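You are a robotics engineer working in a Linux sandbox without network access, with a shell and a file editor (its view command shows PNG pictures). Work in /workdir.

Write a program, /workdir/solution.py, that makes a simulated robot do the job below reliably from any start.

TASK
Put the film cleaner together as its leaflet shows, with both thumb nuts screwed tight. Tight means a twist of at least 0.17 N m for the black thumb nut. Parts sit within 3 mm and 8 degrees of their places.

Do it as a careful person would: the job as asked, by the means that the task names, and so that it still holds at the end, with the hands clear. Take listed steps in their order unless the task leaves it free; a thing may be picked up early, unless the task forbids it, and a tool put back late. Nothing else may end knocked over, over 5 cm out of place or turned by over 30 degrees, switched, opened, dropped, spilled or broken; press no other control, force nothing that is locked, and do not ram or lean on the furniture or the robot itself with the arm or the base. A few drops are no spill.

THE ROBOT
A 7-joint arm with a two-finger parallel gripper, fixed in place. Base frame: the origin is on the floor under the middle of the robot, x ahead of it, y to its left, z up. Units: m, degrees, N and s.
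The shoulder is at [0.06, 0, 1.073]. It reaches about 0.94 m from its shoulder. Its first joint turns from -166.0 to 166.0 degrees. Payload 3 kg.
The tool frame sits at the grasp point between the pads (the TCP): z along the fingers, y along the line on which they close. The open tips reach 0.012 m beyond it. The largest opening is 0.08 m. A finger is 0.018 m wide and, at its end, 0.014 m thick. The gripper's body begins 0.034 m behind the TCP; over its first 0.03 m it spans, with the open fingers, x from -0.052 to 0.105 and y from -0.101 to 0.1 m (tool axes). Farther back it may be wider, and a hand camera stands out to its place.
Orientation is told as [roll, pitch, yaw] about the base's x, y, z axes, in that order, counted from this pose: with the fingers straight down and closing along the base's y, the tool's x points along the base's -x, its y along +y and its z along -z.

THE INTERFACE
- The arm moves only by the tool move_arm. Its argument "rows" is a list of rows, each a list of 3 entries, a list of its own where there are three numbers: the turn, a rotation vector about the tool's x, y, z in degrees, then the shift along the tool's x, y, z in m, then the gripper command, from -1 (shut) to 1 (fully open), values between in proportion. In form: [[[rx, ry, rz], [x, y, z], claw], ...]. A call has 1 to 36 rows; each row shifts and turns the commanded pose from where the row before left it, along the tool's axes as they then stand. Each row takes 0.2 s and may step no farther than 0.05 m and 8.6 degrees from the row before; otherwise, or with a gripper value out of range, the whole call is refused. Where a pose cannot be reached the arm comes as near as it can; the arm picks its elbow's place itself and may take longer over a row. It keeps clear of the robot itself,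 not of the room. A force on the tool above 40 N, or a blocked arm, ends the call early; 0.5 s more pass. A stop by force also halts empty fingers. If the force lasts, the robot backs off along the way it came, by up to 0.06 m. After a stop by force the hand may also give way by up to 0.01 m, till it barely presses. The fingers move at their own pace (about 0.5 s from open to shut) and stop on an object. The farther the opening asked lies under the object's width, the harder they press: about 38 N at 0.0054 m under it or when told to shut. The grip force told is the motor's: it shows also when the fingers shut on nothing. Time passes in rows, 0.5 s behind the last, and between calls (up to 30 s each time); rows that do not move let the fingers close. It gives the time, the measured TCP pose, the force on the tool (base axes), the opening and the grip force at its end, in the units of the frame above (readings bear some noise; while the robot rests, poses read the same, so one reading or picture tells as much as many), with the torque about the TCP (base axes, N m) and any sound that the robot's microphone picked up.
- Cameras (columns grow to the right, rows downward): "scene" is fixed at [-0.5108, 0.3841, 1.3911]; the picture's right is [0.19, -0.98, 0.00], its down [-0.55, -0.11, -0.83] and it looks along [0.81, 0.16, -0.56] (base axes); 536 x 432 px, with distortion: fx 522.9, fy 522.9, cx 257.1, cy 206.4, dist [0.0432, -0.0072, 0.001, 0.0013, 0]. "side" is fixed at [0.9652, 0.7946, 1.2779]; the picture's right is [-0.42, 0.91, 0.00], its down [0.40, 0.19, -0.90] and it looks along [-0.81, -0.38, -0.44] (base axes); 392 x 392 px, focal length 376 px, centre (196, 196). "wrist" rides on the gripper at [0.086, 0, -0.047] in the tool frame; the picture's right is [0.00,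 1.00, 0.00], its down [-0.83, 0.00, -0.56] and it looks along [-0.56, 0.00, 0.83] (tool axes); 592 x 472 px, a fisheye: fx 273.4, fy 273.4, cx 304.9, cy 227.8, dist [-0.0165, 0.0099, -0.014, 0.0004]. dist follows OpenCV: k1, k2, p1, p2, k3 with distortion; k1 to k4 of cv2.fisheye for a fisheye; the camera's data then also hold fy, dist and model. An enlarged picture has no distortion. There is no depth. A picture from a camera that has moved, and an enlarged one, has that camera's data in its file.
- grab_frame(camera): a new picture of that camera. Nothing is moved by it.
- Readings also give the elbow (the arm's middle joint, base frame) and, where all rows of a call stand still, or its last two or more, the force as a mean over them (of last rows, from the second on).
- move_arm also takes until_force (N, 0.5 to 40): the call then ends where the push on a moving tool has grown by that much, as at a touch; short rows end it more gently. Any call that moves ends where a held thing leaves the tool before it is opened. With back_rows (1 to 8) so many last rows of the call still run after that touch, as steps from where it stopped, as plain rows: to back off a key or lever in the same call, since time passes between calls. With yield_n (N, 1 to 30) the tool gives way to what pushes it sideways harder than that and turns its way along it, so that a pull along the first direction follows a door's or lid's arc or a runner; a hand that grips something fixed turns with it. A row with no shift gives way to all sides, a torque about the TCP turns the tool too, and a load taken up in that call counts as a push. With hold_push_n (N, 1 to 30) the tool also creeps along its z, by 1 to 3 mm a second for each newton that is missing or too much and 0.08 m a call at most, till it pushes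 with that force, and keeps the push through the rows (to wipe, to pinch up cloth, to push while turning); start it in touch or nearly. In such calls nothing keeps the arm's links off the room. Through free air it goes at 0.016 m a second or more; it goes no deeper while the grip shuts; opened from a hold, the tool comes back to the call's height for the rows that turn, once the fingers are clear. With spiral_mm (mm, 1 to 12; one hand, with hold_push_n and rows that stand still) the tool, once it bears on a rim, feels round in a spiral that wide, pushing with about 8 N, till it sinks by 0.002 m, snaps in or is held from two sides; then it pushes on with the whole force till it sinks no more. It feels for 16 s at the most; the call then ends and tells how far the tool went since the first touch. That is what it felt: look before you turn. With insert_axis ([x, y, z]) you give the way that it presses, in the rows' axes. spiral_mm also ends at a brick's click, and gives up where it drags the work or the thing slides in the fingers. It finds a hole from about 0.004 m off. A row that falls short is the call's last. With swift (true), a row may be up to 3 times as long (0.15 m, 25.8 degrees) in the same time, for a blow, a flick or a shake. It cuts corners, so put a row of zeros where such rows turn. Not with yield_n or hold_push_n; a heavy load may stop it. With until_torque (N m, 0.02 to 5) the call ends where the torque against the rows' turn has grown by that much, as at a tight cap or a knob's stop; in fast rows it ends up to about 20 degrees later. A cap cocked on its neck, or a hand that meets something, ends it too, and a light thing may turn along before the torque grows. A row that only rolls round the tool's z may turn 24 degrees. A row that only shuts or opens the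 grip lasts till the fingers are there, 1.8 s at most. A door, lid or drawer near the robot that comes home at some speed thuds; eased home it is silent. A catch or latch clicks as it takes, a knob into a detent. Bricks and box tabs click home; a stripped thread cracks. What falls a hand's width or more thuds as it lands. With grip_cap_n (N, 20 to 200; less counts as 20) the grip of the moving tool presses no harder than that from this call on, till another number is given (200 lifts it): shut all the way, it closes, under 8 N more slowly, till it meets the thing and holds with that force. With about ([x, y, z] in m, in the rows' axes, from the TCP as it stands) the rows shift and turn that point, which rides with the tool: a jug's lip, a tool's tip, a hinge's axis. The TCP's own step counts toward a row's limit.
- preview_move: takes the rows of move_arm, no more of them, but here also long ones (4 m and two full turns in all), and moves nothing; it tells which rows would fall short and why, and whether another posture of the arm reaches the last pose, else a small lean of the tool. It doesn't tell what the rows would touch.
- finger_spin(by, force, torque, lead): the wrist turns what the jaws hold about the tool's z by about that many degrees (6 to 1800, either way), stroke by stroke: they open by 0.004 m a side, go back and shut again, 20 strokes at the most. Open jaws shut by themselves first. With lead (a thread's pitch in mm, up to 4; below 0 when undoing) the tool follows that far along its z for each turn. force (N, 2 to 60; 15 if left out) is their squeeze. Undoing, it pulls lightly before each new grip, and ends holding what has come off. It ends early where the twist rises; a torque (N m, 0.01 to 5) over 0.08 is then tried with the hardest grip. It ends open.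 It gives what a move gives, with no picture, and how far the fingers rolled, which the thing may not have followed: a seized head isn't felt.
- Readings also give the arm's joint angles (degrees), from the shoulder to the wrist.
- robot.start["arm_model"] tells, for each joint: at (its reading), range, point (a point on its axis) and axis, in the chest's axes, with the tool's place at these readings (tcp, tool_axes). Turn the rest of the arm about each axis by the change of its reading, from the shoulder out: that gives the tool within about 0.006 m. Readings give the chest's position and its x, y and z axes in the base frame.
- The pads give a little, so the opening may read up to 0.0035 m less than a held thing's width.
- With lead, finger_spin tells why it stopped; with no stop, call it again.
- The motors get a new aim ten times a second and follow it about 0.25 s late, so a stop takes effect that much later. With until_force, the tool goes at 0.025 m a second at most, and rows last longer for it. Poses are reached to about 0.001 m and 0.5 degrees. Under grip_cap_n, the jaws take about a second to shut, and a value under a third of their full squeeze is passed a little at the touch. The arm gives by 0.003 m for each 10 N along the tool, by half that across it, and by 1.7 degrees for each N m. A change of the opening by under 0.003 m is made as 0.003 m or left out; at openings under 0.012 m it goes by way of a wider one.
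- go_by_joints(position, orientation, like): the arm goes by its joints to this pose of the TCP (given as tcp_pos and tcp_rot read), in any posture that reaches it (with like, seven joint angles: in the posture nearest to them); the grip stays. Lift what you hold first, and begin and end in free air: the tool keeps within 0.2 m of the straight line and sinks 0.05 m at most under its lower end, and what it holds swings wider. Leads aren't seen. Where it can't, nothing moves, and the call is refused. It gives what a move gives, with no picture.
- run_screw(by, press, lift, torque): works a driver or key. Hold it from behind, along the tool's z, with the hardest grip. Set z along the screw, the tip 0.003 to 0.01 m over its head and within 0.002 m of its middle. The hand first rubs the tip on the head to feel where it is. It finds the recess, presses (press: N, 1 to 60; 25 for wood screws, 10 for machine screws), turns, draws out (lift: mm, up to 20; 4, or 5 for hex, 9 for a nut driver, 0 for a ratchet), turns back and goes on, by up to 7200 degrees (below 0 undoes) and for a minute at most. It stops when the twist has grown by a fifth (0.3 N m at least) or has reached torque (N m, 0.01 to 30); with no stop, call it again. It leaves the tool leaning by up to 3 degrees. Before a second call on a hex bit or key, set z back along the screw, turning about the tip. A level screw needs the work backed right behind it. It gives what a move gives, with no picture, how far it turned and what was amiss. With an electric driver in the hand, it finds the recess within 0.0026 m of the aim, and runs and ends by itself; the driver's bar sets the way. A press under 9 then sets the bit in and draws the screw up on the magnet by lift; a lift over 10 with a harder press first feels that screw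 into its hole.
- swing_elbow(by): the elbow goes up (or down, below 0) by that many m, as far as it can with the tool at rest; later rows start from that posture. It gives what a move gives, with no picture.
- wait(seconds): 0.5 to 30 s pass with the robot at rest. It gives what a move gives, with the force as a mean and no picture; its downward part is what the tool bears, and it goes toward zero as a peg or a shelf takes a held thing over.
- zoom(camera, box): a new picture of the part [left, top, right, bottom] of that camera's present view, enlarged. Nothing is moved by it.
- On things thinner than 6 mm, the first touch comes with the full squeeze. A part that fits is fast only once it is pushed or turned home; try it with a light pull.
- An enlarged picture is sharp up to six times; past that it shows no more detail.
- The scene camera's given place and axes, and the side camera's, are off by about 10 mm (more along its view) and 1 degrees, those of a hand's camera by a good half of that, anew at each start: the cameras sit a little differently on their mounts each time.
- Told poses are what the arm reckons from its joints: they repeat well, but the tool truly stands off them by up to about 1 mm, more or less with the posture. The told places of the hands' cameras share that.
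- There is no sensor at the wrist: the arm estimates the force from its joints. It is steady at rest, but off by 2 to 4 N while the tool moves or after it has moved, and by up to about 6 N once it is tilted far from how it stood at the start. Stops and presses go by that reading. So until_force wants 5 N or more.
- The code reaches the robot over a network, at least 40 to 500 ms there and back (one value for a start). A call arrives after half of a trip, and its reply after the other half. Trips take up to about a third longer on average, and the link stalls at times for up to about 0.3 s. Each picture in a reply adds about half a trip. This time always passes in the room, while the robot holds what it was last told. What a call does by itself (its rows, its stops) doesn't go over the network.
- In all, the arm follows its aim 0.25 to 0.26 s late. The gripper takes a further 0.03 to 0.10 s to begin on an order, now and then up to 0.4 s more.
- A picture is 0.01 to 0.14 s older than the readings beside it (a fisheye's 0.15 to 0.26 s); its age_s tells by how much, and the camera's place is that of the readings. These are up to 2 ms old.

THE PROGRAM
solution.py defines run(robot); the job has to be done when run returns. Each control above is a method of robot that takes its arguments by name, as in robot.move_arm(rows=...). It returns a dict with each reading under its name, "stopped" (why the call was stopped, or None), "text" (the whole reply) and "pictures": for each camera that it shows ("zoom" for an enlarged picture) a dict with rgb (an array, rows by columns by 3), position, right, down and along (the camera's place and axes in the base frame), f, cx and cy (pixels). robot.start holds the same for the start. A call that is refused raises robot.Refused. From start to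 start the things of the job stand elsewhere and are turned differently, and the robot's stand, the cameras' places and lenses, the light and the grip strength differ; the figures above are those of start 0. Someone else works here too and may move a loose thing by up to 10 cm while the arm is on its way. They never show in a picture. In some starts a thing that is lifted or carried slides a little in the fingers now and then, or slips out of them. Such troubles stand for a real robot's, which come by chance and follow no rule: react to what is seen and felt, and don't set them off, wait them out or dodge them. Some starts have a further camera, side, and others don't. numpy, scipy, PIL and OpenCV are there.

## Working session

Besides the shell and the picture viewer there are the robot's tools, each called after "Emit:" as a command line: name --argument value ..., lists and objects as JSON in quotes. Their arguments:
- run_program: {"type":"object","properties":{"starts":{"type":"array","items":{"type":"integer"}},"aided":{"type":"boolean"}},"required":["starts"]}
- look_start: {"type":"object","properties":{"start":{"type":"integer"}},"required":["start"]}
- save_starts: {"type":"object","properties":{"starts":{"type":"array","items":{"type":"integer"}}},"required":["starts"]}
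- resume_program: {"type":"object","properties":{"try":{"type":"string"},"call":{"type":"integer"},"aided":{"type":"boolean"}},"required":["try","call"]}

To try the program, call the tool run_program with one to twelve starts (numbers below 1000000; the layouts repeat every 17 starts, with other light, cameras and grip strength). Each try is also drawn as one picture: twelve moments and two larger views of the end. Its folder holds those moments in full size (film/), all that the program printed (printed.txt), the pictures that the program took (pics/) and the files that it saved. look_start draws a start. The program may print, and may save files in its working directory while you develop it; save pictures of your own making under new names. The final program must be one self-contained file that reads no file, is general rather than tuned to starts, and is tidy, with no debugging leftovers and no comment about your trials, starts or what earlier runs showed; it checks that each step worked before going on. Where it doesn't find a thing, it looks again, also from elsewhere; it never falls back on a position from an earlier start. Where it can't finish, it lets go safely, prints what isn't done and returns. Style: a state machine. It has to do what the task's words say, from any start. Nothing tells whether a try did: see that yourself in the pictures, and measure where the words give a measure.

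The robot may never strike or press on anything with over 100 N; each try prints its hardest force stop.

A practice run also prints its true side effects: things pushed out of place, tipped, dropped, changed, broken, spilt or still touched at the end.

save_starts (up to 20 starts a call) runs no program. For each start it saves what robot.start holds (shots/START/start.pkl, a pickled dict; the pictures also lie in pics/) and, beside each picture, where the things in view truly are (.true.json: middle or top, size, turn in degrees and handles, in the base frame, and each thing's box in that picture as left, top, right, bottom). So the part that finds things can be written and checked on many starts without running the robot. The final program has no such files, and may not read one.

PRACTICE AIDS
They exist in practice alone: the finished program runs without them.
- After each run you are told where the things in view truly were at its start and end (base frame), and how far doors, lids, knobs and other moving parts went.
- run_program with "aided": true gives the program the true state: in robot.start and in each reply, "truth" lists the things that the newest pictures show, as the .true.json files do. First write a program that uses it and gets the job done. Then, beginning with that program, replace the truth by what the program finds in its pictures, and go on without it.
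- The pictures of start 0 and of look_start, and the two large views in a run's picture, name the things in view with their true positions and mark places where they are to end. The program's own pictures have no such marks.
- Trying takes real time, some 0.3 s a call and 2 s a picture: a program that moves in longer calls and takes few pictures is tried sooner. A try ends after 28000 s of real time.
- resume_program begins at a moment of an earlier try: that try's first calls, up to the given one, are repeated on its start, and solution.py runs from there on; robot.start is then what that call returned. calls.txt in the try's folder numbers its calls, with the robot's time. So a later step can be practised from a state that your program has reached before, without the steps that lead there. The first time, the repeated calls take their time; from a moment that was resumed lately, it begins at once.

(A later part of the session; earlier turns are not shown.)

```bash
cd /workdir && cat dev/x_post.py && cat dev/mast.py && cat dev/wrapper.py && cat dev/hook.py && ls runs | tail -30
```

```text
exec(open('/workdir/dev/hook.py').read())
def run(robot):
    arm=Arm(robot)
    def show(t): print(t,np.array(arm.reading['joint angles']),np.array(arm.reading['tcp_pos'])*1000,arm.reading['elbow'][2],arm.reading['t'])
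    show('start')
    bearing=heading(arm.pose[:3,3]-arm.shoulder)
    def spot(r,z,b=85): return np.r_[arm.shoulder[:2]+r*turn(Z,b)[:2,0],z]
    def tryit(p,tag):
        try: arm.take_posture(p,arm.easy_yaw(p)); show(tag); return True
        except robot.Refused as e: print(tag,'refused',e); return False
    for r,z in ((0.62,1.10),(0.55,1.07),(0.48,1.07),(0.42,1.07),(0.42,1.15),(0.35,1.15)):
        if tryit(spot(r,z),f'{r} {z}'): break
    else:
        for k in range(3):
            arm.reading=robot.swing_elbow(by=0.4); show('swing'); print(arm.reading['text'][-200:])
    for r in (0.7,0.4,0.7):
        p=spot(r,1.07); arm.follow([downward(p,arm.easy_yaw(p))]); show(f'follow {r}')
import glob,pickle,cv2,sys
for _f in sorted(glob.glob('/workdir/src/*.py')): exec(compile(open(_f).read(),_f,'exec'))
np.set_printoptions(precision=3,suppress=True,linewidth=200)
def hit(k,u,v,z=0.745):
    p=pickle.load(open(f'shots/{k}/start.pkl','rb'))['pictures']['scene']; view=View(p)
    g=grid((-0.4,0.3),(-0.1,0.4),0.002,[z]); px=view.project(g); H,W=p['rgb'].shape[:2]
    return g[np.argmin(np.linalg.norm(px-[u/360*W,v/290*H],axis=1))]
for k,u,v in ((101,55,125),(118,71,391-290),(119,425-360,424-290),(4,743-720,402-290),(11,1131-1080,429-290),(16,778-720,704-580),(10,1123-1080,717-580),(114,745-720,172)): print(k,hit(k,u,v))
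exec(open('/workdir/dev/hook.py').read())
# development wrapper: logs states, fits and truth; exec'd by solution.py
import glob,pickle,time,os,json
for _f in sorted(glob.glob('/workdir/src/*.py')): exec(compile(open(_f).read(),_f,'exec'))
np.set_printoptions(precision=1,suppress=True,linewidth=200,floatmode='fixed')
NAME={'white adhesive roll':WHITE_ROLL,'blue tacky roll':BLUE_ROLL,'red pressure block':BLOCK,'yellow bridge':BRIDGE,'black thumb nut':NUT}
LOG=open('log.txt','w'); JL=open('joints.txt','w'); JOB=None; SNAP=[]
def log(*a): print(f'[{Spy.n:3d} {Spy.t:5.0f}]',*a,file=LOG,flush=True)
class Spy:
    n=0; t=0; truth=None
    def __init__(s,r): s._r=r; s.start=r.start; s.Refused=r.Refused
    def __getattr__(s,name):
        def call(**k):
            r=getattr(s._r,name)(**k); Spy.n+=1; Spy.t=r.get('t',Spy.t)
            if 'joint angles' in r and name not in('zoom','grab_frame'): print(Spy.n,name,np.array(r['joint angles']),'elbow',np.array(r['elbow'])*1000,'tcp',np.array(r['tcp_pos'])*1000,np.array(r['tcp_rot']),file=JL,flush=True)
            if r.get('truth'): Spy.truth=r['truth']
            for p in (r.get('pictures') or {}).values(): p['n']=Spy.n
            if r.get('stopped') or r.get('sound') or name in('finger_spin','go_by_joints'): log('   >',name,{a:b for a,b in k.items() if a!='rows'},r.get('stopped'),r.get('sound'),r.get('fingers rolled',''),'F',r.get('wrist_force'),'gap',r.get('finger_gap'),'tcp',B(np.array(r['tcp_pos'])) if 'tcp_pos' in r else '')
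            return r
        return call
def B(p): return apply(inverse(JOB.frame),p)*1000 if JOB.frame is not None else p
def P(T):
    T=inverse(JOB.frame)@T; return f'{T[:3,3]*1000} yaw {heading(T[:3,0]):.1f} xz {90-slant(T[:3,0]):.1f} tilt {slant(T[:3,2]):.1f}'
def T(T_):
    T_=inverse(JOB.frame)@T_; return f'{T_[:3,3]*1000} z{T_[:3,2]*100} cam {heading(T_[:3,0]):.0f}'
def H(h): return f'{h[:3,3]*1000} rot {np.degrees(Rotation.from_matrix(h[:3,:3]).as_rotvec())}'
def tr(part):
    c=[t for t in Spy.truth or [] if NAME.get(t['name']) is part.kind]
    if not c: return ''
    t=min(c,key=lambda t:np.linalg.norm(np.array(t['centre'])-part.pose[:3,3]))
    return f"ERR {JOB.frame[:3,:3].T@(part.pose[:3,3]-t['centre'])*1000} dyaw {wrapped(heading(part.pose[:3,0])-t['yaw'],30 if part.kind is NUT else 180):.1f} ttilt {t['tilt']}"
_vi=View.__init__
def _v(s,picture,*a,**k): _vi(s,picture,*a,**k); s.n=picture.get('n',0)
View.__init__=_v
def snap(tag,views,parts,**k):
    SNAP.append(dict(tag=tag,n=Spy.n,views=[(v.n,v.gap) for v in views],parts=[(KINDS.index(p.kind),p.pose) for p in parts],frame=JOB.frame,leaflet=JOB.leaflet,
        mount=JOB.camera.mount,told=JOB.camera.told_mount,tint=JOB.camera.bench_tint,seated=len(JOB.seated),loose=[(KINDS.index(p.kind),p.pose) for p in JOB.loose],truth=Spy.truth,**k))
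    pickle.dump(SNAP,open('snap.pkl','wb'))
def wrap(owner,name,after):
    f=owner[name] if isinstance(owner,dict) else getattr(owner,name)
    def g(*a,**k):
        t0=time.process_time(); r=f(*a,**k); after(r,time.process_time()-t0,*a,**k); return r
    owner.__setitem__(name,g) if isinstance(owner,dict) else setattr(owner,name,g)
G=globals()
wrap(G,'spot_frame',lambda r,dt,*a:log(f'  spot {r[0]:.2f}',r[1][:2,3]*1000,round(heading(r[1][:3,0])),f'{dt:.1f}s'))
wrap(G,'find_leaflet',lambda r,dt,*a:log(f'  leaflet {r[1]:.2f}',P(r[0]),f'{dt:.1f}s'))
def _fp(r,dt,views,*a):
    log(f'  found {len(r)} in {len(views)} views {dt:.1f}s:',' | '.join(f'{p.kind.colour} {B(p.pose[:3,3]).round().astype(int)}' for p in r)); snap('survey',views,r)
wrap(G,'find_parts',_fp)
def _fl(r,dt,views,part,*a): log(f'  lie {r.score:.2f} rank {rank_of(r.part)}',P(r.part.pose),tr(r.part),f'{dt:.1f}s'); snap('lie',views,[r.part],guess=part.pose)
wrap(G,'find_lie',_fl)
wrap(Camera,'calibrate',lambda r,dt,s,*a:log(f'  calib {r[1]:.2f}',r[0][:3,3]*1000,f'{heading(r[0][:3,0]):.2f} mount',H(inverse(s.told_mount)@s.mount),'shoulder',apply(inverse(r[0]),s.arm.shoulder)*1000,f'{dt:.1f}s'))
def _al(r,dt,views,shape,guess,*a,**k):
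    if shape is FRAME: log(f'  frame {r[1]:.2f}',H(inverse(guess)@r[0]))
wrap(G,'align',_al)
def _fh(r,dt,view,held,tool,hidden):
    b=held.pose; h=inverse(tool)@r.part.pose; snap('held',[view],[r.part],guess=tool@b,tool=tool)
    log(f'  held {r.score:.2f} moved',(h-b)[:3,3]*1000,'rot',b[:3,:3]@rotation_between(b,h),'gap',JOB.arm.gap,JOB.arm.reading['grip_force'],tr(r.part))
wrap(G,'find_held',_fh)
def _fn(r,dt,views,part,hidden):
    snap('near',views,[r.part],guess=part.pose)
    log(f'  near {r.score:.2f} moved',JOB.frame[:3,:3].T@(r.part.pose-part.pose)[:3,3]*1000,f'{angle_between(r.part.pose,part.pose):.1f}',tr(r.part))
wrap(G,'find_near',_fn)
def _os(r,dt,s,views,step,before): log(f'  seat {step.kind.colour} {r[0].score:.2f} off',r[1]*1000,f'askew {r[2]:.1f}',tr(r[0].part)); snap('seat',views,[r[0].part])
wrap(Job,'off_seat',_os)
wrap(Job,'lower',lambda r,dt,s,goal,f:log(f'  lowered, {r*1000:.1f} above; err',s.frame[:3,:3].T@(s.arm.pose-goal)[:3,3]*1000,rotation_between(goal,s.arm.pose),'F',s.frame[:3,:3].T@s.arm.force,T(goal)))
wrap(Job,'tighten',lambda r,dt,s:log(f'  borne {s.borne:.2f}',np.array(ROLLED[-34:])*100))
ROLLED=[]
wrap(Arm,'roll',lambda r,dt,s,d,*a,**k:ROLLED.clear() if d<0 else ROLLED.append(r))
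def state(name):
    f=getattr(Job,name)
    def g(s):
        log(name.upper(),len(s.seated)); t0=time.process_time()
        try: r=f(s)
        except Exception as e: log('  !!',repr(e)); raise
        if name=='plan' and r is State.APPROACH:
            t=s.task; log(f'  task {t.part.kind.colour} seats={t.seats} cost {t.cost:.1f} play {(t.grasp.gap-t.grasp.width)*1000:.0f} w {t.grasp.width*1000:.0f} hold',t.grasp.hold[:3,3]*1000,'tool',T(t.part.pose@t.grasp.hold),'' if t.shove is None else f'SHOVE {s.frame[:3,:3].T@t.shove*1000}',f'{time.process_time()-t0:.1f}s')
        return r
    setattr(Job,name,g)
for _s in State:
    if _s is not State.END: state(_s.name.lower())
def run(robot):
    global JOB
    JOB=Job(Spy(robot)); JOB.run(); log('END cpu',round(time.process_time()))

_fc=Job.final_check
def _final(s):
    f=G['filled']; vals=[]
    G['filled']=lambda *a:(vals.append(f(*a)),vals[-1])[1]
    try: return _fc(s)
    finally: G['filled']=f; log('  final',np.array(vals)*10)
Job.final_check=_final
019_start4
020_start21
020_start27
020_start30
020_start32
021_start21
021_start30
022_start30
023_start36
023_start38
023_start39
023_start41
023_start44
023_start47
024_start41
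025_start36
026_start41
027_start51
027_start52
027_start54
027_start57
027_start59
027_start60
027_start62
027_start63
027_start65
027_start66
027_start67
029_start51
030_start51
```

```bash
cd /workdir && cat src/g_job.py
```

```text
# ---------------------------------------------------------------- the job

class State(enum.Enum):
    FIND_FRAME = enum.auto()
    CALIBRATE = enum.auto()
    SURVEY = enum.auto()
    PLAN = enum.auto()
    EXAMINE = enum.auto()
    APPROACH = enum.auto()
    SHOVE = enum.auto()
    GRIP = enum.auto()
    SET_DOWN = enum.auto()
    SEAT = enum.auto()
    START_THREAD = enum.auto()
    SPIN_DOWN = enum.auto()
    TIGHTEN = enum.auto()
    CHECK_SEAT = enum.auto()
    RECOVER = enum.auto()
    FINAL_CHECK = enum.auto()
    GIVE_UP = enum.auto()
    END = enum.auto()


FULL_SQUEEZE = 200
NUT_GAP = 0.036
LEAST_TWIST, TWIST, MOST_TWIST = 0.20, 0.22, 0.30
MOST_SETBACKS, MOST_PLANS = 14, 40

# Where the camera goes to look over the bench, and what it faces there (x and y on the frame).
LOOKOUTS = [((-0.06, -0.12), (-0.02, 0.0)), ((0.30, -0.12), (0.28, -0.04)),
            ((0.29, 0.13), (0.30, 0.13)), ((0.0, 0.13), (0.02, 0.10))]
MORE_LOOKOUTS = [((-0.16, 0.05), (-0.05, 0.04)), ((0.12, 0.0), (0.10, 0.04)), ((0.10, -0.20), (0.06, -0.05)),
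                 ((0.40, 0.05), (0.34, 0.15)), ((0.16, 0.20), (0.10, 0.10))]


class Job:
    """The state machine. Each state is the method of its name, and returns the next state."""

    def __init__(self, robot):
        self.robot, self.arm = robot, Arm(robot)
        self.camera = Camera(robot, self.arm)
        self.frame = self.leaflet = None
        self.seated, self.loose, self.examined = [], [], []
        self.task = None        # what is being picked up, and how
        self.held = None        # the part in the fingers, posed in the tool's frame
        self.target = None      # the nut to tighten
        self.offered = False    # whether a part may have reached its seat since the last check
        self.borne = 0.0        # the greatest twist that the present nut has borne
        self.failed = []        # poses of the tool at which a grasp went wrong
        self.mirages = []       # parts that a closer look did not bear out
        self.setbacks = self.plans = self.fumbles = 0
        self.dice = np.random.default_rng(0)

    def run(self):
        state = State.FIND_FRAME
        while state is not State.END:
            try:
                state = getattr(self, state.name.lower())()
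            except (Setback, self.robot.Refused) as trouble:
                print(f"{state.name.lower().replace('_', ' ')}: {trouble}")
                self.setbacks += 1
                state = State.RECOVER if self.setbacks <= MOST_SETBACKS else State.GIVE_UP

    # ------------------------------------------------------------ helpers

    @property
    def step(self):
        return STEPS[len(self.seated)]

    @property
    def enough(self):
        """The score that a close-up has to reach. It sinks with each setback, for poor light's sake."""
        return max(0.3, 0.58 - 0.04 * self.setbacks)

    def others(self, part=None):
        return [other for other in self.seated + self.loose if other is not part]

    def fixtures(self):
        fixed = [(shape, self.frame) for shape in (FRAME, FITTINGS, NEIGHBOURS)]
        return fixed + [(LEAFLET, self.frame @ BENCH_BACK if self.leaflet is None else self.leaflet)]

    def space(self, without=None):
        return Space(self.arm, self.frame, self.fixtures() + bodies(self.others(without)))

    def hidden(self, without=None):
        return hider(self.fixtures() + bodies(self.others(without)))

    def route(self, goal):
        gap = self.arm.gap if self.held else max(self.arm.gap, 0.04 * (1 + self.arm.claw))
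        return self.space().route(self.arm.pose, goal, gap, self.held)

    def travel(self, goal):
        """Goes over everything to a goal. A twisted arm is first set straight, high above the bench."""
        arm, stride = self.arm, 0.03 if self.held else 0.04
        if arm.twisted():
            high = arm.comfortable(np.r_[goal[:2, 3], self.frame[2, 3] + 0.33])
            arm.lift_elbow()
            arm.follow(self.route(downward(high, arm.easy_yaw(high))), stride)
            if arm.pose[2, 3] > high[2] - 0.12:
                arm.take_posture(high, arm.easy_yaw(high))
            if self.held and not self.holding():
                raise Setback("the part has left the fingers")
        arm.go(*self.route(goal), stride=stride)
        arm.lift_elbow()

    def look_from(self, eye, target):
        """Brings the camera near the eye. Returns whether there is a way to."""
        pose = self.space().lookout(eye, target, self.camera.mount)
        if pose is not None:
            self.travel(pose)
        return pose is not None

    def look_around(self, points, hidden, count=2):
        """Enlarged pictures of some points from different sides."""
        target, space, options = points.mean(axis=0), self.space(), []
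        turned = self.dice.uniform(0, 45) if self.setbacks else 0.0
        for azimuth in np.arange(0, 360, 45) + turned:
            eye = target + self.frame[:3, :3] @ turn(Z, azimuth)[:3, 0] * 0.2
            eye[2] = max(space.top + 0.24, target[2] + 0.16)
            pose = space.lookout(eye, target, self.camera.mount)
            if pose is not None:
                sight = Sight(pose, self.camera.mount, self.arm.gap)
                seen = 1 - hidden(sight, points).mean()
                options.append((seen - 0.2 * distance(pose, self.arm.pose), pose, unit(sight.eye - target)))
        views, sides = [], []
        while options and len(views) < count:
            best = max(options, key=lambda option: option[0] - sum(max(0.0, option[2] @ side - 0.5) for side in sides))
            options = [option for option in options if option is not best]
            self.travel(best[1])
            views.append(self.camera.close(points))
            sides.append(best[2])
        if not views:
            raise Setback("there is no place to look from")
        return views

    def replace(self, part, better):
        self.loose = [better if other is part else other for other in self.loose]

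    def holding(self):
        return self.arm.claw == -1 and self.arm.gap > 0.003

    def see_held(self, extra=()):
        """Measures how the part sits in the fingers. Returns the picture."""
        if not self.holding():
            raise Setback("the fingers are empty")
        kind, tool = self.held.kind, self.arm.pose
        view = self.camera.close(np.vstack([apply(tool @ self.held.pose, kind.shape.hull), *extra]))
        find = find_held(view, self.held, tool, self.hidden())
        if find.score < self.enough - 0.15:
            raise Setback(f"the {kind.name} is not seen in the fingers")
        self.held = Part(kind, inverse(tool) @ find.part.pose)
        return view

    def lower(self, goal, force):
        """Goes down till a goal or a touch. Returns how far above the goal it ended."""
        if self.arm.pose[2, 3] - goal[2, 3] > 0.006:
            self.arm.follow([raised(goal, 0.005)], 0.005, until_force=force)
        if self.arm.pose[2, 3] - goal[2, 3] < 0.006:
            self.arm.follow([goal], 0.0015, until_force=force)
        if not self.holding():
            raise Setback("the part has left the fingers")
        return self.arm.pose[2, 3] - goal[2, 3]

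    def let_go(self):
        self.held = None
        self.arm.open_to(self.task.grasp.width + RELEASE_PLAY)
        self.arm.send(self.arm.still())

    def withdraw(self):
        self.arm.go(backed(self.arm.pose, 0.02), stride=0.007)
        self.arm.go(backed(self.arm.pose, 0.03), stride=0.02)

    def off_seat(self, views, step, before):
        """The part at a step's seat, and how far (m) and how askew (degrees) it is from that seat."""
        seat = self.frame @ step.pose
        for view in views:
            anchor(view, self.frame, hider(bodies(before + [Part(step.kind, seat)])))
        find = find_seated(views, step.kind, seat, hider([(FRAME, self.frame)] + bodies(before)))
        offset = inverse(seat) @ find.part.pose
        askew = slant(offset[:3, 2]) if step.kind is NUT else angle_between(offset, np.eye(4))
        return find, offset[:3, 3], askew

    # ------------------------------------------------------------ finding out what is where

    def find_frame(self):
        if self.setbacks:
            yaw = self.arm.split(self.arm.rest_pose)[1] + self.dice.uniform(-45, 45)
            self.arm.go(downward(self.arm.rest_pose[:3, 3] + self.dice.uniform(-0.1, 0.1, 3) * [1, 1, 0], yaw))
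        views = [View(self.robot.grab_frame(camera=name)["pictures"][name]) for name in self.robot.start["pictures"]]
        scores, places = zip(*(spot_frame(view, (0, 0), 0.9, 0.004, range(0, 180, 6)) for view in views))
        agreed = [sum(score * (distance(place, other) < 0.07) for score, other in zip(scores, places)) + own
                  for own, place in zip(scores, places)]
        frame = places[int(np.argmax(agreed))]
        if max(scores) < 0.15:
            raise Setback("the frame is not in sight")
        self.frame = frame @ turn(Z, 180 if apply(inverse(frame), self.arm.shoulder)[1] > 0 else 0)
        return State.CALIBRATE

    def calibrate(self):
        self.arm.open_to(0.08)
        wides, closes = [], []
        for eye, target in (((0.0, -0.10, 0.36), (0.0, -0.02, 0.0)), ((0.15, 0.02, 0.33), (0.12, 0.04, 0.0))):
            if not self.look_from(apply(self.frame, eye), apply(self.frame, target)):
                raise Setback("there is no place to look from")
            wides.append(self.camera.wide())
            if len(wides) == 1:
                yaws = heading(self.frame[:3, 0]) + np.arange(-12, 12.1, 1.5)
                score, self.frame = spot_frame(wides[0], self.frame[:2, 3], 0.25, 0.002, yaws)
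                if score < 0.2:
                    raise Setback("the frame is not where it seemed to be")
        for yaw in (180, 90, 0):
            self.travel(self.frame @ downward([0.0, 0.0, 0.22], yaw))
            wides.append(self.camera.wide())
            closes.append(self.camera.close(apply(self.frame, FRAME.hull)))
        self.arm.open_to(0.04)
        fingers = self.camera.close(apply(self.arm.pose, FingerEdges(0.04).points), 0.018)
        self.arm.open_to(0.08)
        frame, support = self.camera.calibrate(self.frame, wides, closes, fingers)
        if support < self.enough + 0.07 or abs(frame[2, 3] - BENCH_HEIGHT) > 0.003 + 0.002 * self.setbacks:
            self.camera.mount = self.camera.told_mount
            raise Setback("the pictures of the frame do not agree")
        self.frame = frame
        self.camera.learn_bench(wides[0], frame)
        return State.SURVEY

    def survey(self):
        self.arm.open_to(0.08)
        views = []
        for lookouts in (LOOKOUTS, MORE_LOOKOUTS):
            for eye, target in lookouts:
                eye = np.r_[eye + self.dice.uniform(-0.03, 0.03, 2) * bool(self.setbacks), 0.33]
                if self.look_from(apply(self.frame, eye), apply(self.frame, [*target, 0.0])):
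                    views.append(self.camera.wide())
            if self.leaflet is None:
                leaflet, contrast = find_leaflet(views, self.frame)
                if contrast < 0.15:
                    raise Setback("the leaflet is not in sight")
                self.leaflet = leaflet
            self.loose, self.examined = find_parts(views, self.frame, self.leaflet, self.seated, self.mirages), []
            if len(self.loose) + len(self.seated) == len(STEPS):
                break
        if not any(part.kind is self.step.kind for part in self.loose):
            raise Setback(f"no {self.step.kind.name} is in sight")
        return State.PLAN

    def in_the_way(self, part):
        """Whether a loose part blocks the present step, or would be shut in by it."""
        step = Part(self.step.kind, self.frame @ self.step.pose)
        x, y, z = apply(inverse(self.frame), part.pose[:3, 3])
        if abs(x) > 0.22 or abs(y) > 0.17:
            return False
        alone = Space(self.arm, self.frame, bodies([part]))
        if z > 0.05 or any(alone.room(step.kind.shape, raised(step.pose, up)) < 0.003 for up in (0.0, 0.015, 0.03)):
            return True
        if step.kind in SMALL:
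            return False
        spaces = (Space(self.arm, self.frame, self.fixtures() + bodies(self.seated + more)) for more in ([step], []))
        costs = (min((grasp.cost for grasp in itertools.islice(space.grasps(part), 3)), default=99) for space in spaces)
        later = next(costs)
        return later > 4 and later > next(costs) + 2.5

    def topmost(self, part):
        """The part itself or, if it is covered, the loose part that lies on it."""
        for other in self.others(part)[len(self.seated):]:
            alone = Space(self.arm, self.frame, bodies([other]))
            lifts = (alone.room(part.kind.shape, raised(part.pose, up)) for up in (0.006, 0.011, 0.018, 0.028))
            if other.pose[2, 3] > part.pose[2, 3] and any(room < -0.0025 for room in lifts):
                return self.topmost(other)
        return part

    def taking(self, part, seats=False):
        """A task that takes a part away. A block or nut first needs a closer look, a task with no grasp."""
        if part.kind in SMALL and not any(part is other for other in self.examined):
            return Task(2.0, part, None, False)
        step = self.step if seats and part.kind is self.step.kind else None
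        return self.space(part).task(part, step, self.failed, rank_of(part))

    def making_room(self, part):
        """A task that moves a part's neighbours, if only they keep the hand from it, or else shoves the part."""
        fixed = self.fixtures() + bodies(self.seated)
        bare = Space(self.arm, self.frame, fixed)
        task = bare.task(part, None, self.failed, rank_of(part))
        for other in self.others(part)[len(self.seated):] if task else ():
            if not Space(self.arm, self.frame, fixed + bodies([other])).grasp(part, task.grasp.hold, task.grasp.width):
                clearing = self.taking(self.topmost(other))
                if clearing:
                    return clearing
        return self.space(part).shove(part, bare, self.dice)

    def plan(self):
        self.plans += 1
        if self.plans > MOST_PLANS:
            return State.GIVE_UP
        wanted = [part for part in self.loose if part.kind is self.step.kind]
        for part in wanted:
            if part.kind is NUT and distance(part.pose, self.frame @ self.step.pose) < 0.009:
                self.target = part
                return State.SPIN_DOWN
        blockers = [part for part in self.loose if self.in_the_way(part)]
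        for choices, seats in ((blockers, len(blockers) == 1), (wanted, True)):
            parts = [self.topmost(part) for part in choices]
            tasks = [self.taking(part, seats and (choices is wanted or part is blockers[0])) for part in parts]
            if not any(tasks):
                tasks = [self.making_room(part) for part in parts]
            if any(tasks):
                self.task = min(filter(None, tasks), key=lambda task: task.cost)
                return State.APPROACH if self.task.grasp else State.EXAMINE
        raise Setback(f"there is no way to take the {self.step.kind.name}")

    def examine(self):
        part, hidden = self.task.part, self.hidden(self.task.part)
        views = self.look_around(apply(part.pose, part.kind.core), hidden)
        find = find_lie(views, part, hidden, self.space(part).floating)
        if find.score < self.enough:
            self.mirages.append(part)
            raise Setback(f"the {part.kind.name} is not where it was")
        self.replace(part, find.part)
        self.examined.append(find.part)
        return State.PLAN

    # ------------------------------------------------------------ moving a part

    def approach(self):
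        part, grasp = self.task.part, self.task.grasp
        self.arm.open_to(grasp.gap)
        self.travel(backed(part.pose @ grasp.hold, FIRST_LOOK))
        hidden, views, found = self.hidden(part), [], part
        for back in (FIRST_LOOK, LAST_LOOK):
            self.arm.go(backed(found.pose @ grasp.hold, back), stride=0.02)
            views.append(self.camera.close(apply(found.pose, part.kind.shape.hull)))
            found = find_near(views, part, hidden).part
            if match(views[-1:], found, hidden, (0.001,), (0.0003,) * 3 + (0.3,) * 3).score < self.enough:
                raise Setback(f"the {part.kind.name} is not where it was")
        self.replace(part, found)
        self.task = self.task._replace(part=found)
        return State.GRIP if self.task.shove is None else State.SHOVE

    def shove(self):
        """Pushes a part that cannot be taken where it lies to a place with more room."""
        tool = self.task.part.pose @ self.task.grasp.hold
        tool = raised(tool, max(0.0, 0.0015 - self.space().height(planned_hand(0.0), tool)))
        if self.arm.follow([tool], 0.005, until_force=8) and distance(self.arm.pose, tool) > 0.002:
            raise Setback(f"the hand met something on its way to the {self.task.part.kind.name}")
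        self.arm.follow([shift(*self.task.shove) @ tool], 0.005, until_force=12)
        self.arm.go(shift(*-0.004 * unit(self.task.shove)) @ self.arm.pose, stride=0.004)
        self.withdraw()
        return State.SURVEY

    def grip(self):
        part, grasp = self.task.part, self.task.grasp
        tool = part.pose @ grasp.hold
        tool = raised(tool, max(0.0, 0.001 - self.space().height(planned_hand(grasp.gap), tool)))
        self.failed.append(tool)
        if self.arm.follow([tool], 0.005, until_force=9) and distance(self.arm.pose, tool) > 0.002:
            raise Setback(f"the hand met something on its way to the {part.kind.name}")
        self.arm.shut(FULL_SQUEEZE)
        if part.kind in SMALL and not fits(grasp.width, self.arm.gap):
            grasp = squared(part.kind, grasp, self.arm.gap)
            self.task = self.task._replace(grasp=grasp)
        if not fits(grasp.width, self.arm.gap):
            raise Setback(f"the fingers did not close on the {part.kind.name}")
        self.loose = self.others(part)[len(self.seated):]
        self.held, self.fumbles = Part(part.kind, inverse(grasp.hold)), 0
        try:
            self.see_held()
        except Setback:
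            self.held = None
            raise
        self.arm.go(raised(self.arm.pose, 0.025), stride=0.005, until_force=15)
        self.failed.pop()
        return State.SEAT if self.task.seats else State.SET_DOWN

    def set_down(self):
        kind, width = self.held.kind, self.task.grasp.width
        step = self.step if kind is self.step.kind else None
        placing = self.space().staging(kind, inverse(self.held.pose), width, step)
        if placing is None:
            raise Setback(f"there is no place to lay the {kind.name}")
        self.travel(raised(placing.pose, placing.entry) @ inverse(self.held.pose))
        with contextlib.suppress(Setback):
            self.see_held()
        tool = placing.pose @ inverse(self.held.pose)
        tool = raised(tool, max(-0.0005, -self.space().height(planned_hand(width), tool)))
        self.arm.go(raised(tool, placing.entry), stride=0.01)
        self.lower(tool, 6)
        self.let_go()
        self.loose.append(Part(kind, placing.pose))
        self.withdraw()
        return State.SURVEY

    def seat(self):
        step, width, near = self.step, self.task.grasp.width, None
        seat = apply(self.frame @ step.pose, step.kind.shape.hull)
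        for attempt in range(4):
            placing = self.space().seating(step, inverse(self.held.pose), width, near)
            if placing is None:
                return State.SET_DOWN
            near = raised(placing.pose, placing.entry) @ inverse(self.held.pose)
            if attempt == 0:
                self.travel(raised(near, 0.008))
            else:
                self.arm.go(raised(near, 0.004), stride=0.01)
            before = self.held.pose
            view = self.see_held([seat])
            if distance(before, self.held.pose) > 0.003 or angle_between(before, self.held.pose) > 4:
                continue
            load = Part(step.kind, self.arm.pose @ self.held.pose)
            frame, _, _ = align([view], FRAME, self.frame, hider(bodies(self.others() + [load])),
                                (0.002, 0.0015, 0.001, 0.0007), (0.0006, 0.0006, 0.0003, 0.02, 0.02, 0.05))
            tool = frame @ inverse(self.frame) @ placing.pose @ inverse(self.held.pose)
            self.offered = True
            self.arm.go(raised(tool, placing.entry), stride=0.005)
            if step.kind is NUT:
                self.lower(raised(tool, 0.005), 5)
                return State.START_THREAD
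            if self.lower(raised(tool, -0.0003), 12) < 0.0035:
                self.let_go()
                self.withdraw()
                return State.CHECK_SEAT
            self.arm.go(raised(tool, placing.entry), stride=0.006)
        raise Setback(f"the {step.kind.name} does not go in")

    def start_thread(self):
        """Presses the nut onto its stud, feeling round for it if need be, and gives it a first turn."""
        arm, seat = self.arm, self.frame @ self.step.pose
        if (arm.pose @ self.held.pose)[2, 3] - seat[2, 3] > 0.0075:
            arm.send(arm.still(6), hold_push_n=6, spiral_mm=2)
        offset = apply(inverse(seat), (arm.pose @ self.held.pose)[:3, 3])
        if offset[2] > 0.0085 or np.hypot(*offset[:2]) > 0.004:
            raise Setback("the nut did not find its stud")
        if self.holding():
            arm.send(arm.still(3), hold_push_n=5)
            arm.roll(7.5, 18, hold_push_n=5, until_torque=MOST_TWIST, about=[*self.held.pose[:2, 3].tolist(), 0.0])
        if not self.holding():
            raise Setback("the nut has left the fingers")
        self.target = Part(NUT, arm.pose @ self.held.pose)
        self.let_go()
        return State.SPIN_DOWN

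    def spin_down(self):
        """Spins the nut down its stud till the twist stops the wrist."""
        arm, seat = self.arm, self.frame @ self.step.pose
        tool = downward([*self.target.pose[:2, 3], seat[2, 3] + 0.009], arm.easy_yaw(seat[:3, 3]))
        arm.open_to(NUT_GAP)
        if distance(arm.pose, tool) > 0.012:
            self.travel(raised(tool, 0.025))
            arm.go(tool, stride=0.004, until_force=8)
        arm.go(tool, stride=0.004)
        for _ in range(int((self.target.pose[2, 3] - seat[2, 3]) / THREAD_PITCH) + 3):
            if arm.spin(360, TWIST):
                break
            arm.go(raised(arm.pose, tool[2, 3] - arm.pose[2, 3]), stride=0.004)
        return State.TIGHTEN

    def tighten(self):
        """Turns the nut on by small steps with the full squeeze, and measures the twist that it bears."""
        arm = self.arm
        arm.open_to(NUT_GAP)
        arm.roll(-7.5, 14)
        idle = np.mean([arm.roll(1.5) for _ in range(4)])
        push = arm.force
        arm.shut(FULL_SQUEEZE)
        twists, self.borne = [], 0.0
        while len(twists) < 30 and self.borne < MOST_TWIST and np.linalg.norm(arm.force - push) < 15:
            twists.append(arm.roll(2.5) - idle)
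            self.borne = max(self.borne, sum(twists[-4:]) / 4)
        arm.open_to(NUT_GAP)
        self.withdraw()
        return State.CHECK_SEAT

    def check_seat(self):
        step = self.step
        self.arm.open_to(0.08)
        seat = Part(step.kind, self.frame @ step.pose)
        views = self.look_around(apply(seat.pose, step.kind.core), self.hidden())
        find, offset, askew = self.off_seat(views, step, self.seated)
        self.offered = False
        if find.score > self.enough - 0.05 and askew < 7.5 and np.hypot(*offset[:2]) < 0.0026:
            if -0.003 < offset[2] < 0.002 and (step.kind is not NUT or self.borne > LEAST_TWIST):
                self.seated.append(seat)
                self.setbacks, self.plans, self.failed, self.borne = 0, 0, [], 0.0
                return State.SURVEY if len(self.seated) < len(STEPS) else State.FINAL_CHECK
            if step.kind is NUT and offset[2] < 0.008:
                self.target, self.setbacks, self.offered = find.part, self.setbacks + 1, True
                return State.SPIN_DOWN if self.setbacks <= MOST_SETBACKS else State.GIVE_UP
        print(f"check seat: the {step.kind.name} is not in its place")
        return State.SURVEY

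    # ------------------------------------------------------------ setbacks and the end

    def recover(self):
        """Frees the hand, and finds the state to go on from."""
        if self.camera.bench is None:
            return State.FIND_FRAME
        if self.held and self.holding():
            self.fumbles += 1
            self.arm.follow([raised(self.arm.pose, 0.015)], 0.005, until_force=15)
            if self.fumbles < 5:
                return State.SEAT if self.task.seats and self.fumbles < 2 else State.SET_DOWN
            self.arm.follow([raised(self.arm.pose, self.frame[2, 3] - self.arm.pose[2, 3])], 0.005, until_force=6)
        self.held = None
        if self.arm.claw == -1 and self.arm.gap > 0.003:
            self.arm.open_to(self.arm.gap + RELEASE_PLAY)
        self.arm.follow([backed(self.arm.pose, 0.05)], 0.01)
        self.travel(self.space().climb(self.arm.pose, self.frame[2, 3] + 0.22)[-1])
        return State.CHECK_SEAT if self.offered else State.SURVEY

    def final_check(self):
        """Looks at the whole once more, which also takes the hand clear of it."""
        views = self.look_around(apply(self.frame, FRAME.hull), hider([]), 3)
        missing = [part.kind.name for part in self.seated if filled(views, part, self.hidden(part)) < 0.3]
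        print("Not seen in its place at the last look: " + ", ".join(missing) if missing
              else "The film cleaner is put together, and both thumb nuts are tight.")
        return State.END

    def give_up(self):
        with contextlib.suppress(Setback, self.robot.Refused):
            if self.held and self.holding():
                self.arm.follow([raised(self.arm.pose, self.frame[2, 3] - self.arm.pose[2, 3])], 0.005, until_force=6)
            self.arm.open_to(min(0.08, self.arm.gap + RELEASE_PLAY))
            self.arm.follow([backed(self.arm.pose, 0.05), raised(backed(self.arm.pose, 0.05), 0.08)], 0.01)
        print("Not done: " + ", ".join(step.kind.name for step in STEPS[len(self.seated):]))
        return State.END


def run(robot):
    Job(robot).run()
```

```bash
cd /workdir && head -30 runs/027_start51/joints.txt && head -30 runs/027_start51/log.txt && ls runs/027_start51 runs/027_start51/pics runs/027_start51/film; cat runs/030_start51/printed.txt; head -12 runs/027_start51/calls.txt
```

```text
4 move_arm [ 63.9 -41.4  44.5 134.4  28.2  79.3  94.6] elbow [ -64.0 -122.9 1349.1] tcp [-141.4  351.2 1141.4] [-0.1  0.0 -0.1]
5 move_arm [ -6.3 -76.9  66.5 113.0  68.0 105.7 -13.4] elbow [-229.9  108.0 1177.0] tcp [ -34.0  519.8 1102.7] [ 0.0  0.1 68.3]
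6 move_arm [ 28.7 -83.4  53.1 132.7  58.5 111.1  39.3] elbow [-242.1  -90.1 1157.9] tcp [-144.4  335.4 1130.6] [ 0.2  0.0 28.5]
7 move_arm [ 19.8 -77.2  52.9 132.1  54.1 107.0  30.1] elbow [-241.9  -39.1 1192.1] tcp [ -64.1  370.0 1141.2] [-0.3  0.1 27.8]
11 move_arm [ 19.9 -77.3  52.9 132.1  54.2 107.0  30.2] elbow [-242.0  -39.0 1191.1] tcp [ -64.5  370.0 1141.0] [-0.2  0.0 27.7]
12 swing_elbow [ 21.8 -75.0  53.1 132.4  52.8 104.8  31.6] elbow [-236.1  -46.9 1203.0] tcp [ -64.6  370.0 1141.0] [-0.2  0.0 27.7]
13 move_arm [ 21.8 -75.0  53.1 132.4  52.8 104.8  31.6] elbow [-236.1  -46.9 1203.0] tcp [ -64.6  370.0 1141.0] [-0.2  0.0 27.7]
14 move_arm [ -0.9 -92.1  50.8 124.5  67.4 123.0  44.6] elbow [-257.1   68.9 1113.3] tcp [ -54.1  414.4 1141.2] [0.0 0.3 4.0]
18 move_arm [ -0.9 -92.2  50.8 124.5  67.4 123.0  44.6] elbow [-257.1   68.9 1113.3] tcp [ -54.2  414.2 1141.2] [0.0 0.3 4.1]
19 swing_elbow [ -0.9 -92.2  50.8 124.5  67.4 123.0  44.6] elbow [-257.1   68.9 1113.3] tcp [ -54.2  414.2 1141.2] [0.0 0.3 4.1]
20 move_arm [ -6.5 -93.3  52.2 123.5  69.8 123.0  21.7] elbow [-248.9  101.1 1104.8] tcp [ -24.7  435.0 1130.1] [-0.1  0.1 23.3]
21 move_arm [ 19.3 -81.7  58.5 114.5  67.4 114.1  45.5] elbow [-253.2  -35.0 1161.1] tcp [-234.5  397.4 1141.1] [-0.1 -0.4 32.0]
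25 move_arm [ 19.3 -81.7  58.5 114.5  67.4 114.1  45.5] elbow [-253.2  -35.0 1161.1] tcp [-234.5  397.3 1141.1] [-0.1 -0.3 32.0]
26 swing_elbow [ 44.2 -39.7  66.1 118.8  35.8  81.7  66.3] elbow [-118.7  -68.9 1337.9] tcp [-234.0  397.2 1141.0] [-0.2 -0.3 32.0]
27 move_arm [ -7.5 -84.2  62.9 118.9  71.0 110.4 -45.8] elbow [-237.9  112.9 1143.0] tcp [  -8.0  494.7 1094.7] [ 0.1 -0.1 94.6]
28 move_arm [ 20.3 -92.0  49.0 133.5  60.8 119.8  19.9] elbow [-260.0  -51.9 1116.1] tcp [-118.3  330.7 1136.1] [ 0.3  0.0 39.6]
29 move_arm [  58.9  -32.9   55.4  125.0   27.0   76.9 -187.2] elbow [ -65.9  -77.8 1364.0] tcp [-207.4  380.0 1139.4] [  0.2  -0.2 -70.1]
30 move_arm [  55.3  -33.9   58.3  123.6   28.8   77.7 -208.8] elbow [ -77.1  -74.8 1360.0] tcp [-214.1  384.2 1139.7] [  0.1  -0.3 -49.2]
31 move_arm [ 14.9 -74.6  61.7 115.2  63.1 107.2  12.8] elbow [-242.8   -5.0 1195.0] tcp [-172.7  439.0 1138.8] [ 0.2 -0.2 58.7]
32 move_arm [  9.5 -79.5  60.0 113.4  67.0 112.1  58.7] elbow [-251.0   20.1 1171.1] tcp [-164.7  450.2 1139.5] [ 0.1  0.0 10.0]
36 move_arm [  9.5 -79.5  60.0 113.4  67.0 112.1  58.6] elbow [-251.0   20.1 1171.1] tcp [-164.7  450.2 1139.5] [ 0.1  0.0 10.1]
37 move_arm [ -7.0 -78.5  65.4 113.5  68.8 107.4 -15.6] elbow [-230.8  112.0 1169.9] tcp [ -30.4  516.3 1104.3] [ 0.1  0.2 69.4]
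38 move_arm [ 16.0 -82.3  54.4 126.3  60.9 112.6  44.8] elbow [-253.2  -20.1 1163.0] tcp [-111.4  389.1 1141.0] [ 0.1  0.0 16.5]
42 move_arm [ 16.1 -82.4  54.4 126.5  60.9 112.6  44.7] elbow [-253.0  -21.0 1162.9] tcp [-111.0  388.4 1140.9] [ 0.1  0.0 16.5]
43 swing_elbow [ 33.3 -59.1  56.7 129.1  45.9  92.4  57.3] elbow [-184.9  -78.9 1273.9] tcp [-110.7  388.4 1140.5] [ 0.0  0.1 16.5]
44 move_arm [  6.9 -86.2  55.0 125.9  64.6 115.1  19.7] elbow [-258.0   30.0 1141.1] tcp [ -71.6  414.1 1129.7] [ 0.0 -0.1 34.4]
45 move_arm [  46.1  -52.1   49.7  134.9   37.3   85.8 -206.6] elbow [-135.8 -113.1 1309.1] tcp [ -93.7  364.4 1140.2] [ -0.1   0.2 -74.4]
46 move_arm [  46.8  -51.6   49.5  135.0   36.9   85.4 -208.6] elbow [-132.0 -113.9 1311.0] tcp [ -94.3  364.1 1140.2] [ -0.1   0.2 -72.0]
47 move_arm [  2.2 -87.4  53.9 122.4  66.0 118.2  13.2] elbow [-256.2   55.1 1136.1] tcp [ -67.4  427.2 1140.1] [-0.2 -0.1 39.6]
48 move_arm [  1.4 -85.6  55.0 121.1  65.9 116.6  54.6] elbow [-253.1   59.9 1144.9] tcp [ -62.9  438.0 1140.5] [ 0.0 -0.3 -1.5]
[  0     0] FIND_FRAME 0
[  3     0]   spot 0.63 [ 92.0 564.0] 0 0.4s
[  3     0]   spot 0.70 [ 96.0 556.0] 0 0.4s
[  3     0]   spot 0.65 [ 84.0 552.0] 0 0.4s
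[  3     0] CALIBRATE 0
[  5     9]   !! Refused('it found no way there; nothing moved')
[  5     9] RECOVER 0
[  5     9] FIND_FRAME 0
[  6    11]   !! Setback('the arm stopped: it fell short')
[  6    11] RECOVER 0
[  6    11] FIND_FRAME 0
[ 10    12]   spot 0.62 [ 92.0 564.0] 0 0.4s
[ 10    12]   spot 0.71 [100.0 552.0] 0 0.4s
[ 10    12]   spot 0.66 [ 88.0 552.0] 0 0.4s
[ 10    12] CALIBRATE 0
[ 13    17]   !! Refused('it found no way there; nothing moved')
[ 13    17] RECOVER 0
[ 13    17] FIND_FRAME 0
[ 17    20]   spot 0.63 [ 92.0 564.0] 0 0.4s
[ 17    20]   spot 0.68 [100.0 556.0] 0 0.4s
[ 17    20]   spot 0.67 [ 88.0 552.0] 0 0.4s
[ 17    20] CALIBRATE 0
[ 20    25]   !! Refused('it found no way there; nothing moved')
[ 20    25] RECOVER 0
[ 20    25] FIND_FRAME 0
[ 24    27]   spot 0.64 [ 88.0 564.0] 0 0.4s
[ 24    27]   spot 0.58 [100.0 556.0] 0 0.5s
[ 24    27]   spot 0.65 [ 84.0 552.0] 0 0.4s
[ 24    27] CALIBRATE 0
[ 27    36]   !! Refused('it found no way there; nothing moved')
runs/027_start51:
calls.txt
film
film.png
joints.txt
log.txt
pics
printed.txt
solution.py

runs/027_start51/film:
00_0s.png
01_9s.png
02_20s.png
03_27s.png
04_46s.png
05_58s.png
06_74s.png
07_90s.png
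08_98s.png
09_108s.png
10_125s.png
11_138s.png

runs/027_start51/pics:
000_scene.json
000_scene.png
000_side.json
000_side.png
000_wrist.json
000_wrist.png
001_scene.json
001_scene.png
002_wrist.json
002_wrist.png
003_side.json
003_side.png
010_scene.json
010_scene.png
011_wrist.json
011_wrist.png
012_side.json
012_side.png
019_scene.json
019_scene.png
020_wrist.json
020_wrist.png
021_side.json
021_side.png
028_scene.json
028_scene.png
029_wrist.json
029_wrist.png
030_side.json
030_side.png
043_scene.json
043_scene.png
044_wrist.json
044_wrist.png
045_side.json
045_side.png
051_scene.json
051_scene.png
052_wrist.json
052_wrist.png
053_side.json
053_side.png
065_scene.json
065_scene.png
066_wrist.json
066_wrist.png
067_side.json
067_side.png
073_scene.json
073_scene.png
074_wrist.json
074_wrist.png
075_side.json
075_side.png
085_scene.json
085_scene.png
086_wrist.json
086_wrist.png
087_side.json
087_side.png
start [ -6.3 -76.9  66.5 113.0  68.0 105.7 -13.4] [ -34.0  519.8 1102.7] 1.1769 8.7
0.62 1.1 refused it found no way there; nothing moved
0.55 1.07 refused it found no way there; nothing moved
0.48 1.07 refused it found no way there; nothing moved
0.42 1.07 refused it found no way there; nothing moved
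0.42 1.15 refused it found no way there; nothing moved
0.35 1.15 refused it found no way there; nothing moved
swing [ -6.3 -76.9  66.5 113.0  68.0 105.6 -13.2] [ -34.3  519.8 1102.8] 1.1769 10.7
105.6, -13.2]
elbow: [-0.2301, 0.108, 1.1769]
out of reach, approached as far as the arm can: row 1
chest position: [0.0001, 0.0, 1.073]
chest axes: [[1.0, 0.0, 0.0], [0.0, 1.0, 0.0], [0.0, 0.0, 1.0]]
swing [ -6.3 -76.9  66.5 113.0  68.0 105.6 -13.2] [ -34.3  519.8 1102.8] 1.1769 11.7
105.6, -13.2]
elbow: [-0.2301, 0.108, 1.1769]
out of reach, approached as far as the arm can: row 1
chest position: [0.0001, 0.0, 1.073]
chest axes: [[1.0, 0.0, 0.0], [0.0, 1.0, 0.0], [0.0, 0.0, 1.0]]
swing [ -6.3 -76.9  66.5 113.0  68.0 105.6 -13.2] [ -34.3  519.8 1102.8] 1.1769 12.6
105.6, -13.2]
elbow: [-0.2301, 0.108, 1.1769]
out of reach, approached as far as the arm can: row 1
chest position: [0.0001, 0.0, 1.073]
chest axes: [[1.0, 0.0, 0.0], [0.0, 1.0, 0.0], [0.0, 0.0, 1.0]]
follow 0.7 [ -6.3 -76.9  66.5 113.0  68.0 105.6 -13.2] [ -34.3  519.8 1102.8] 1.1769 13.5
follow 0.4 [ -7.0 -83.7  62.8 119.7  70.1 109.8 -34.5] [  -4.1  490.7 1095.5] 1.145 14.8
follow 0.7 [ -7.2 -83.5  62.9 119.4  70.1 109.7 -34.4] [  -3.1  492.1 1095.7] 1.146 15.7
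1 0.1 s grab_frame
2 0.3 s grab_frame
3 0.6 s grab_frame
4 3.0 s move_arm
5 8.7 s move_arm
6 11.0 s move_arm
7 12.3 s move_arm
8 12.4 s grab_frame
9 12.7 s grab_frame
10 12.9 s grab_frame
11 15.0 s move_arm
12 16.1 s swing_elbow
```

```bash
cd /workdir && cat dev/mont.py; python3 dev/mont.py /tmp/m.png 3 1.3 runs/027_start51/pics/000_scene.png runs/027_start51/pics/000_side.png runs/027_start51/pics/000_wrist.png runs/027_start51/pics/019_scene.png runs/027_start51/pics/021_side.png runs/027_start51/pics/020_wrist.png; cat runs/027_start51/pics/000_scene.json;  cat runs/027_start51/pics/000_side.json
```

```text
import sys
from PIL import Image, ImageDraw
out=sys.argv[1]; n=int(sys.argv[2]); sc=float(sys.argv[3]); fs=sys.argv[4:]
ims=[Image.open(f).convert('RGB') for f in fs]
ims=[i.resize((int(i.width*sc),int(i.height*sc)),Image.LANCZOS) for i in ims]
w=max(i.width for i in ims);h=max(i.height for i in ims)
W=Image.new('RGB',(w*n,h*((len(ims)+n-1)//n)))
for j,im in enumerate(ims):
    ImageDraw.Draw(im).text((2,2),fs[j].split('/')[-1],fill=(255,255,0))
    W.paste(im,((j%n)*w,(j//n)*h))
W.save(out)
{"position": [0.6066, 0.2296, 1.6534], "right": [0.526, 0.8505, 0.0], "down": [0.7169, -0.4434, -0.538], "along": [-0.4575, 0.283, -0.843], "f": 440.9, "cx": 257.1, "cy": 206.4, "fy": 440.9, "dist": [0.0432, -0.0072, 0.001, 0.0013, 0], "model": "radial", "age_s": 0.016}{"position": [-0.6013, 0.1492, 1.1294], "right": [0.4936, -0.8697, 0.0], "down": [-0.1797, -0.102, -0.9784], "along": [0.8509, 0.483, -0.2066], "f": 519.6, "cx": 196.0, "cy": 196.0, "age_s": 0.034}
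```

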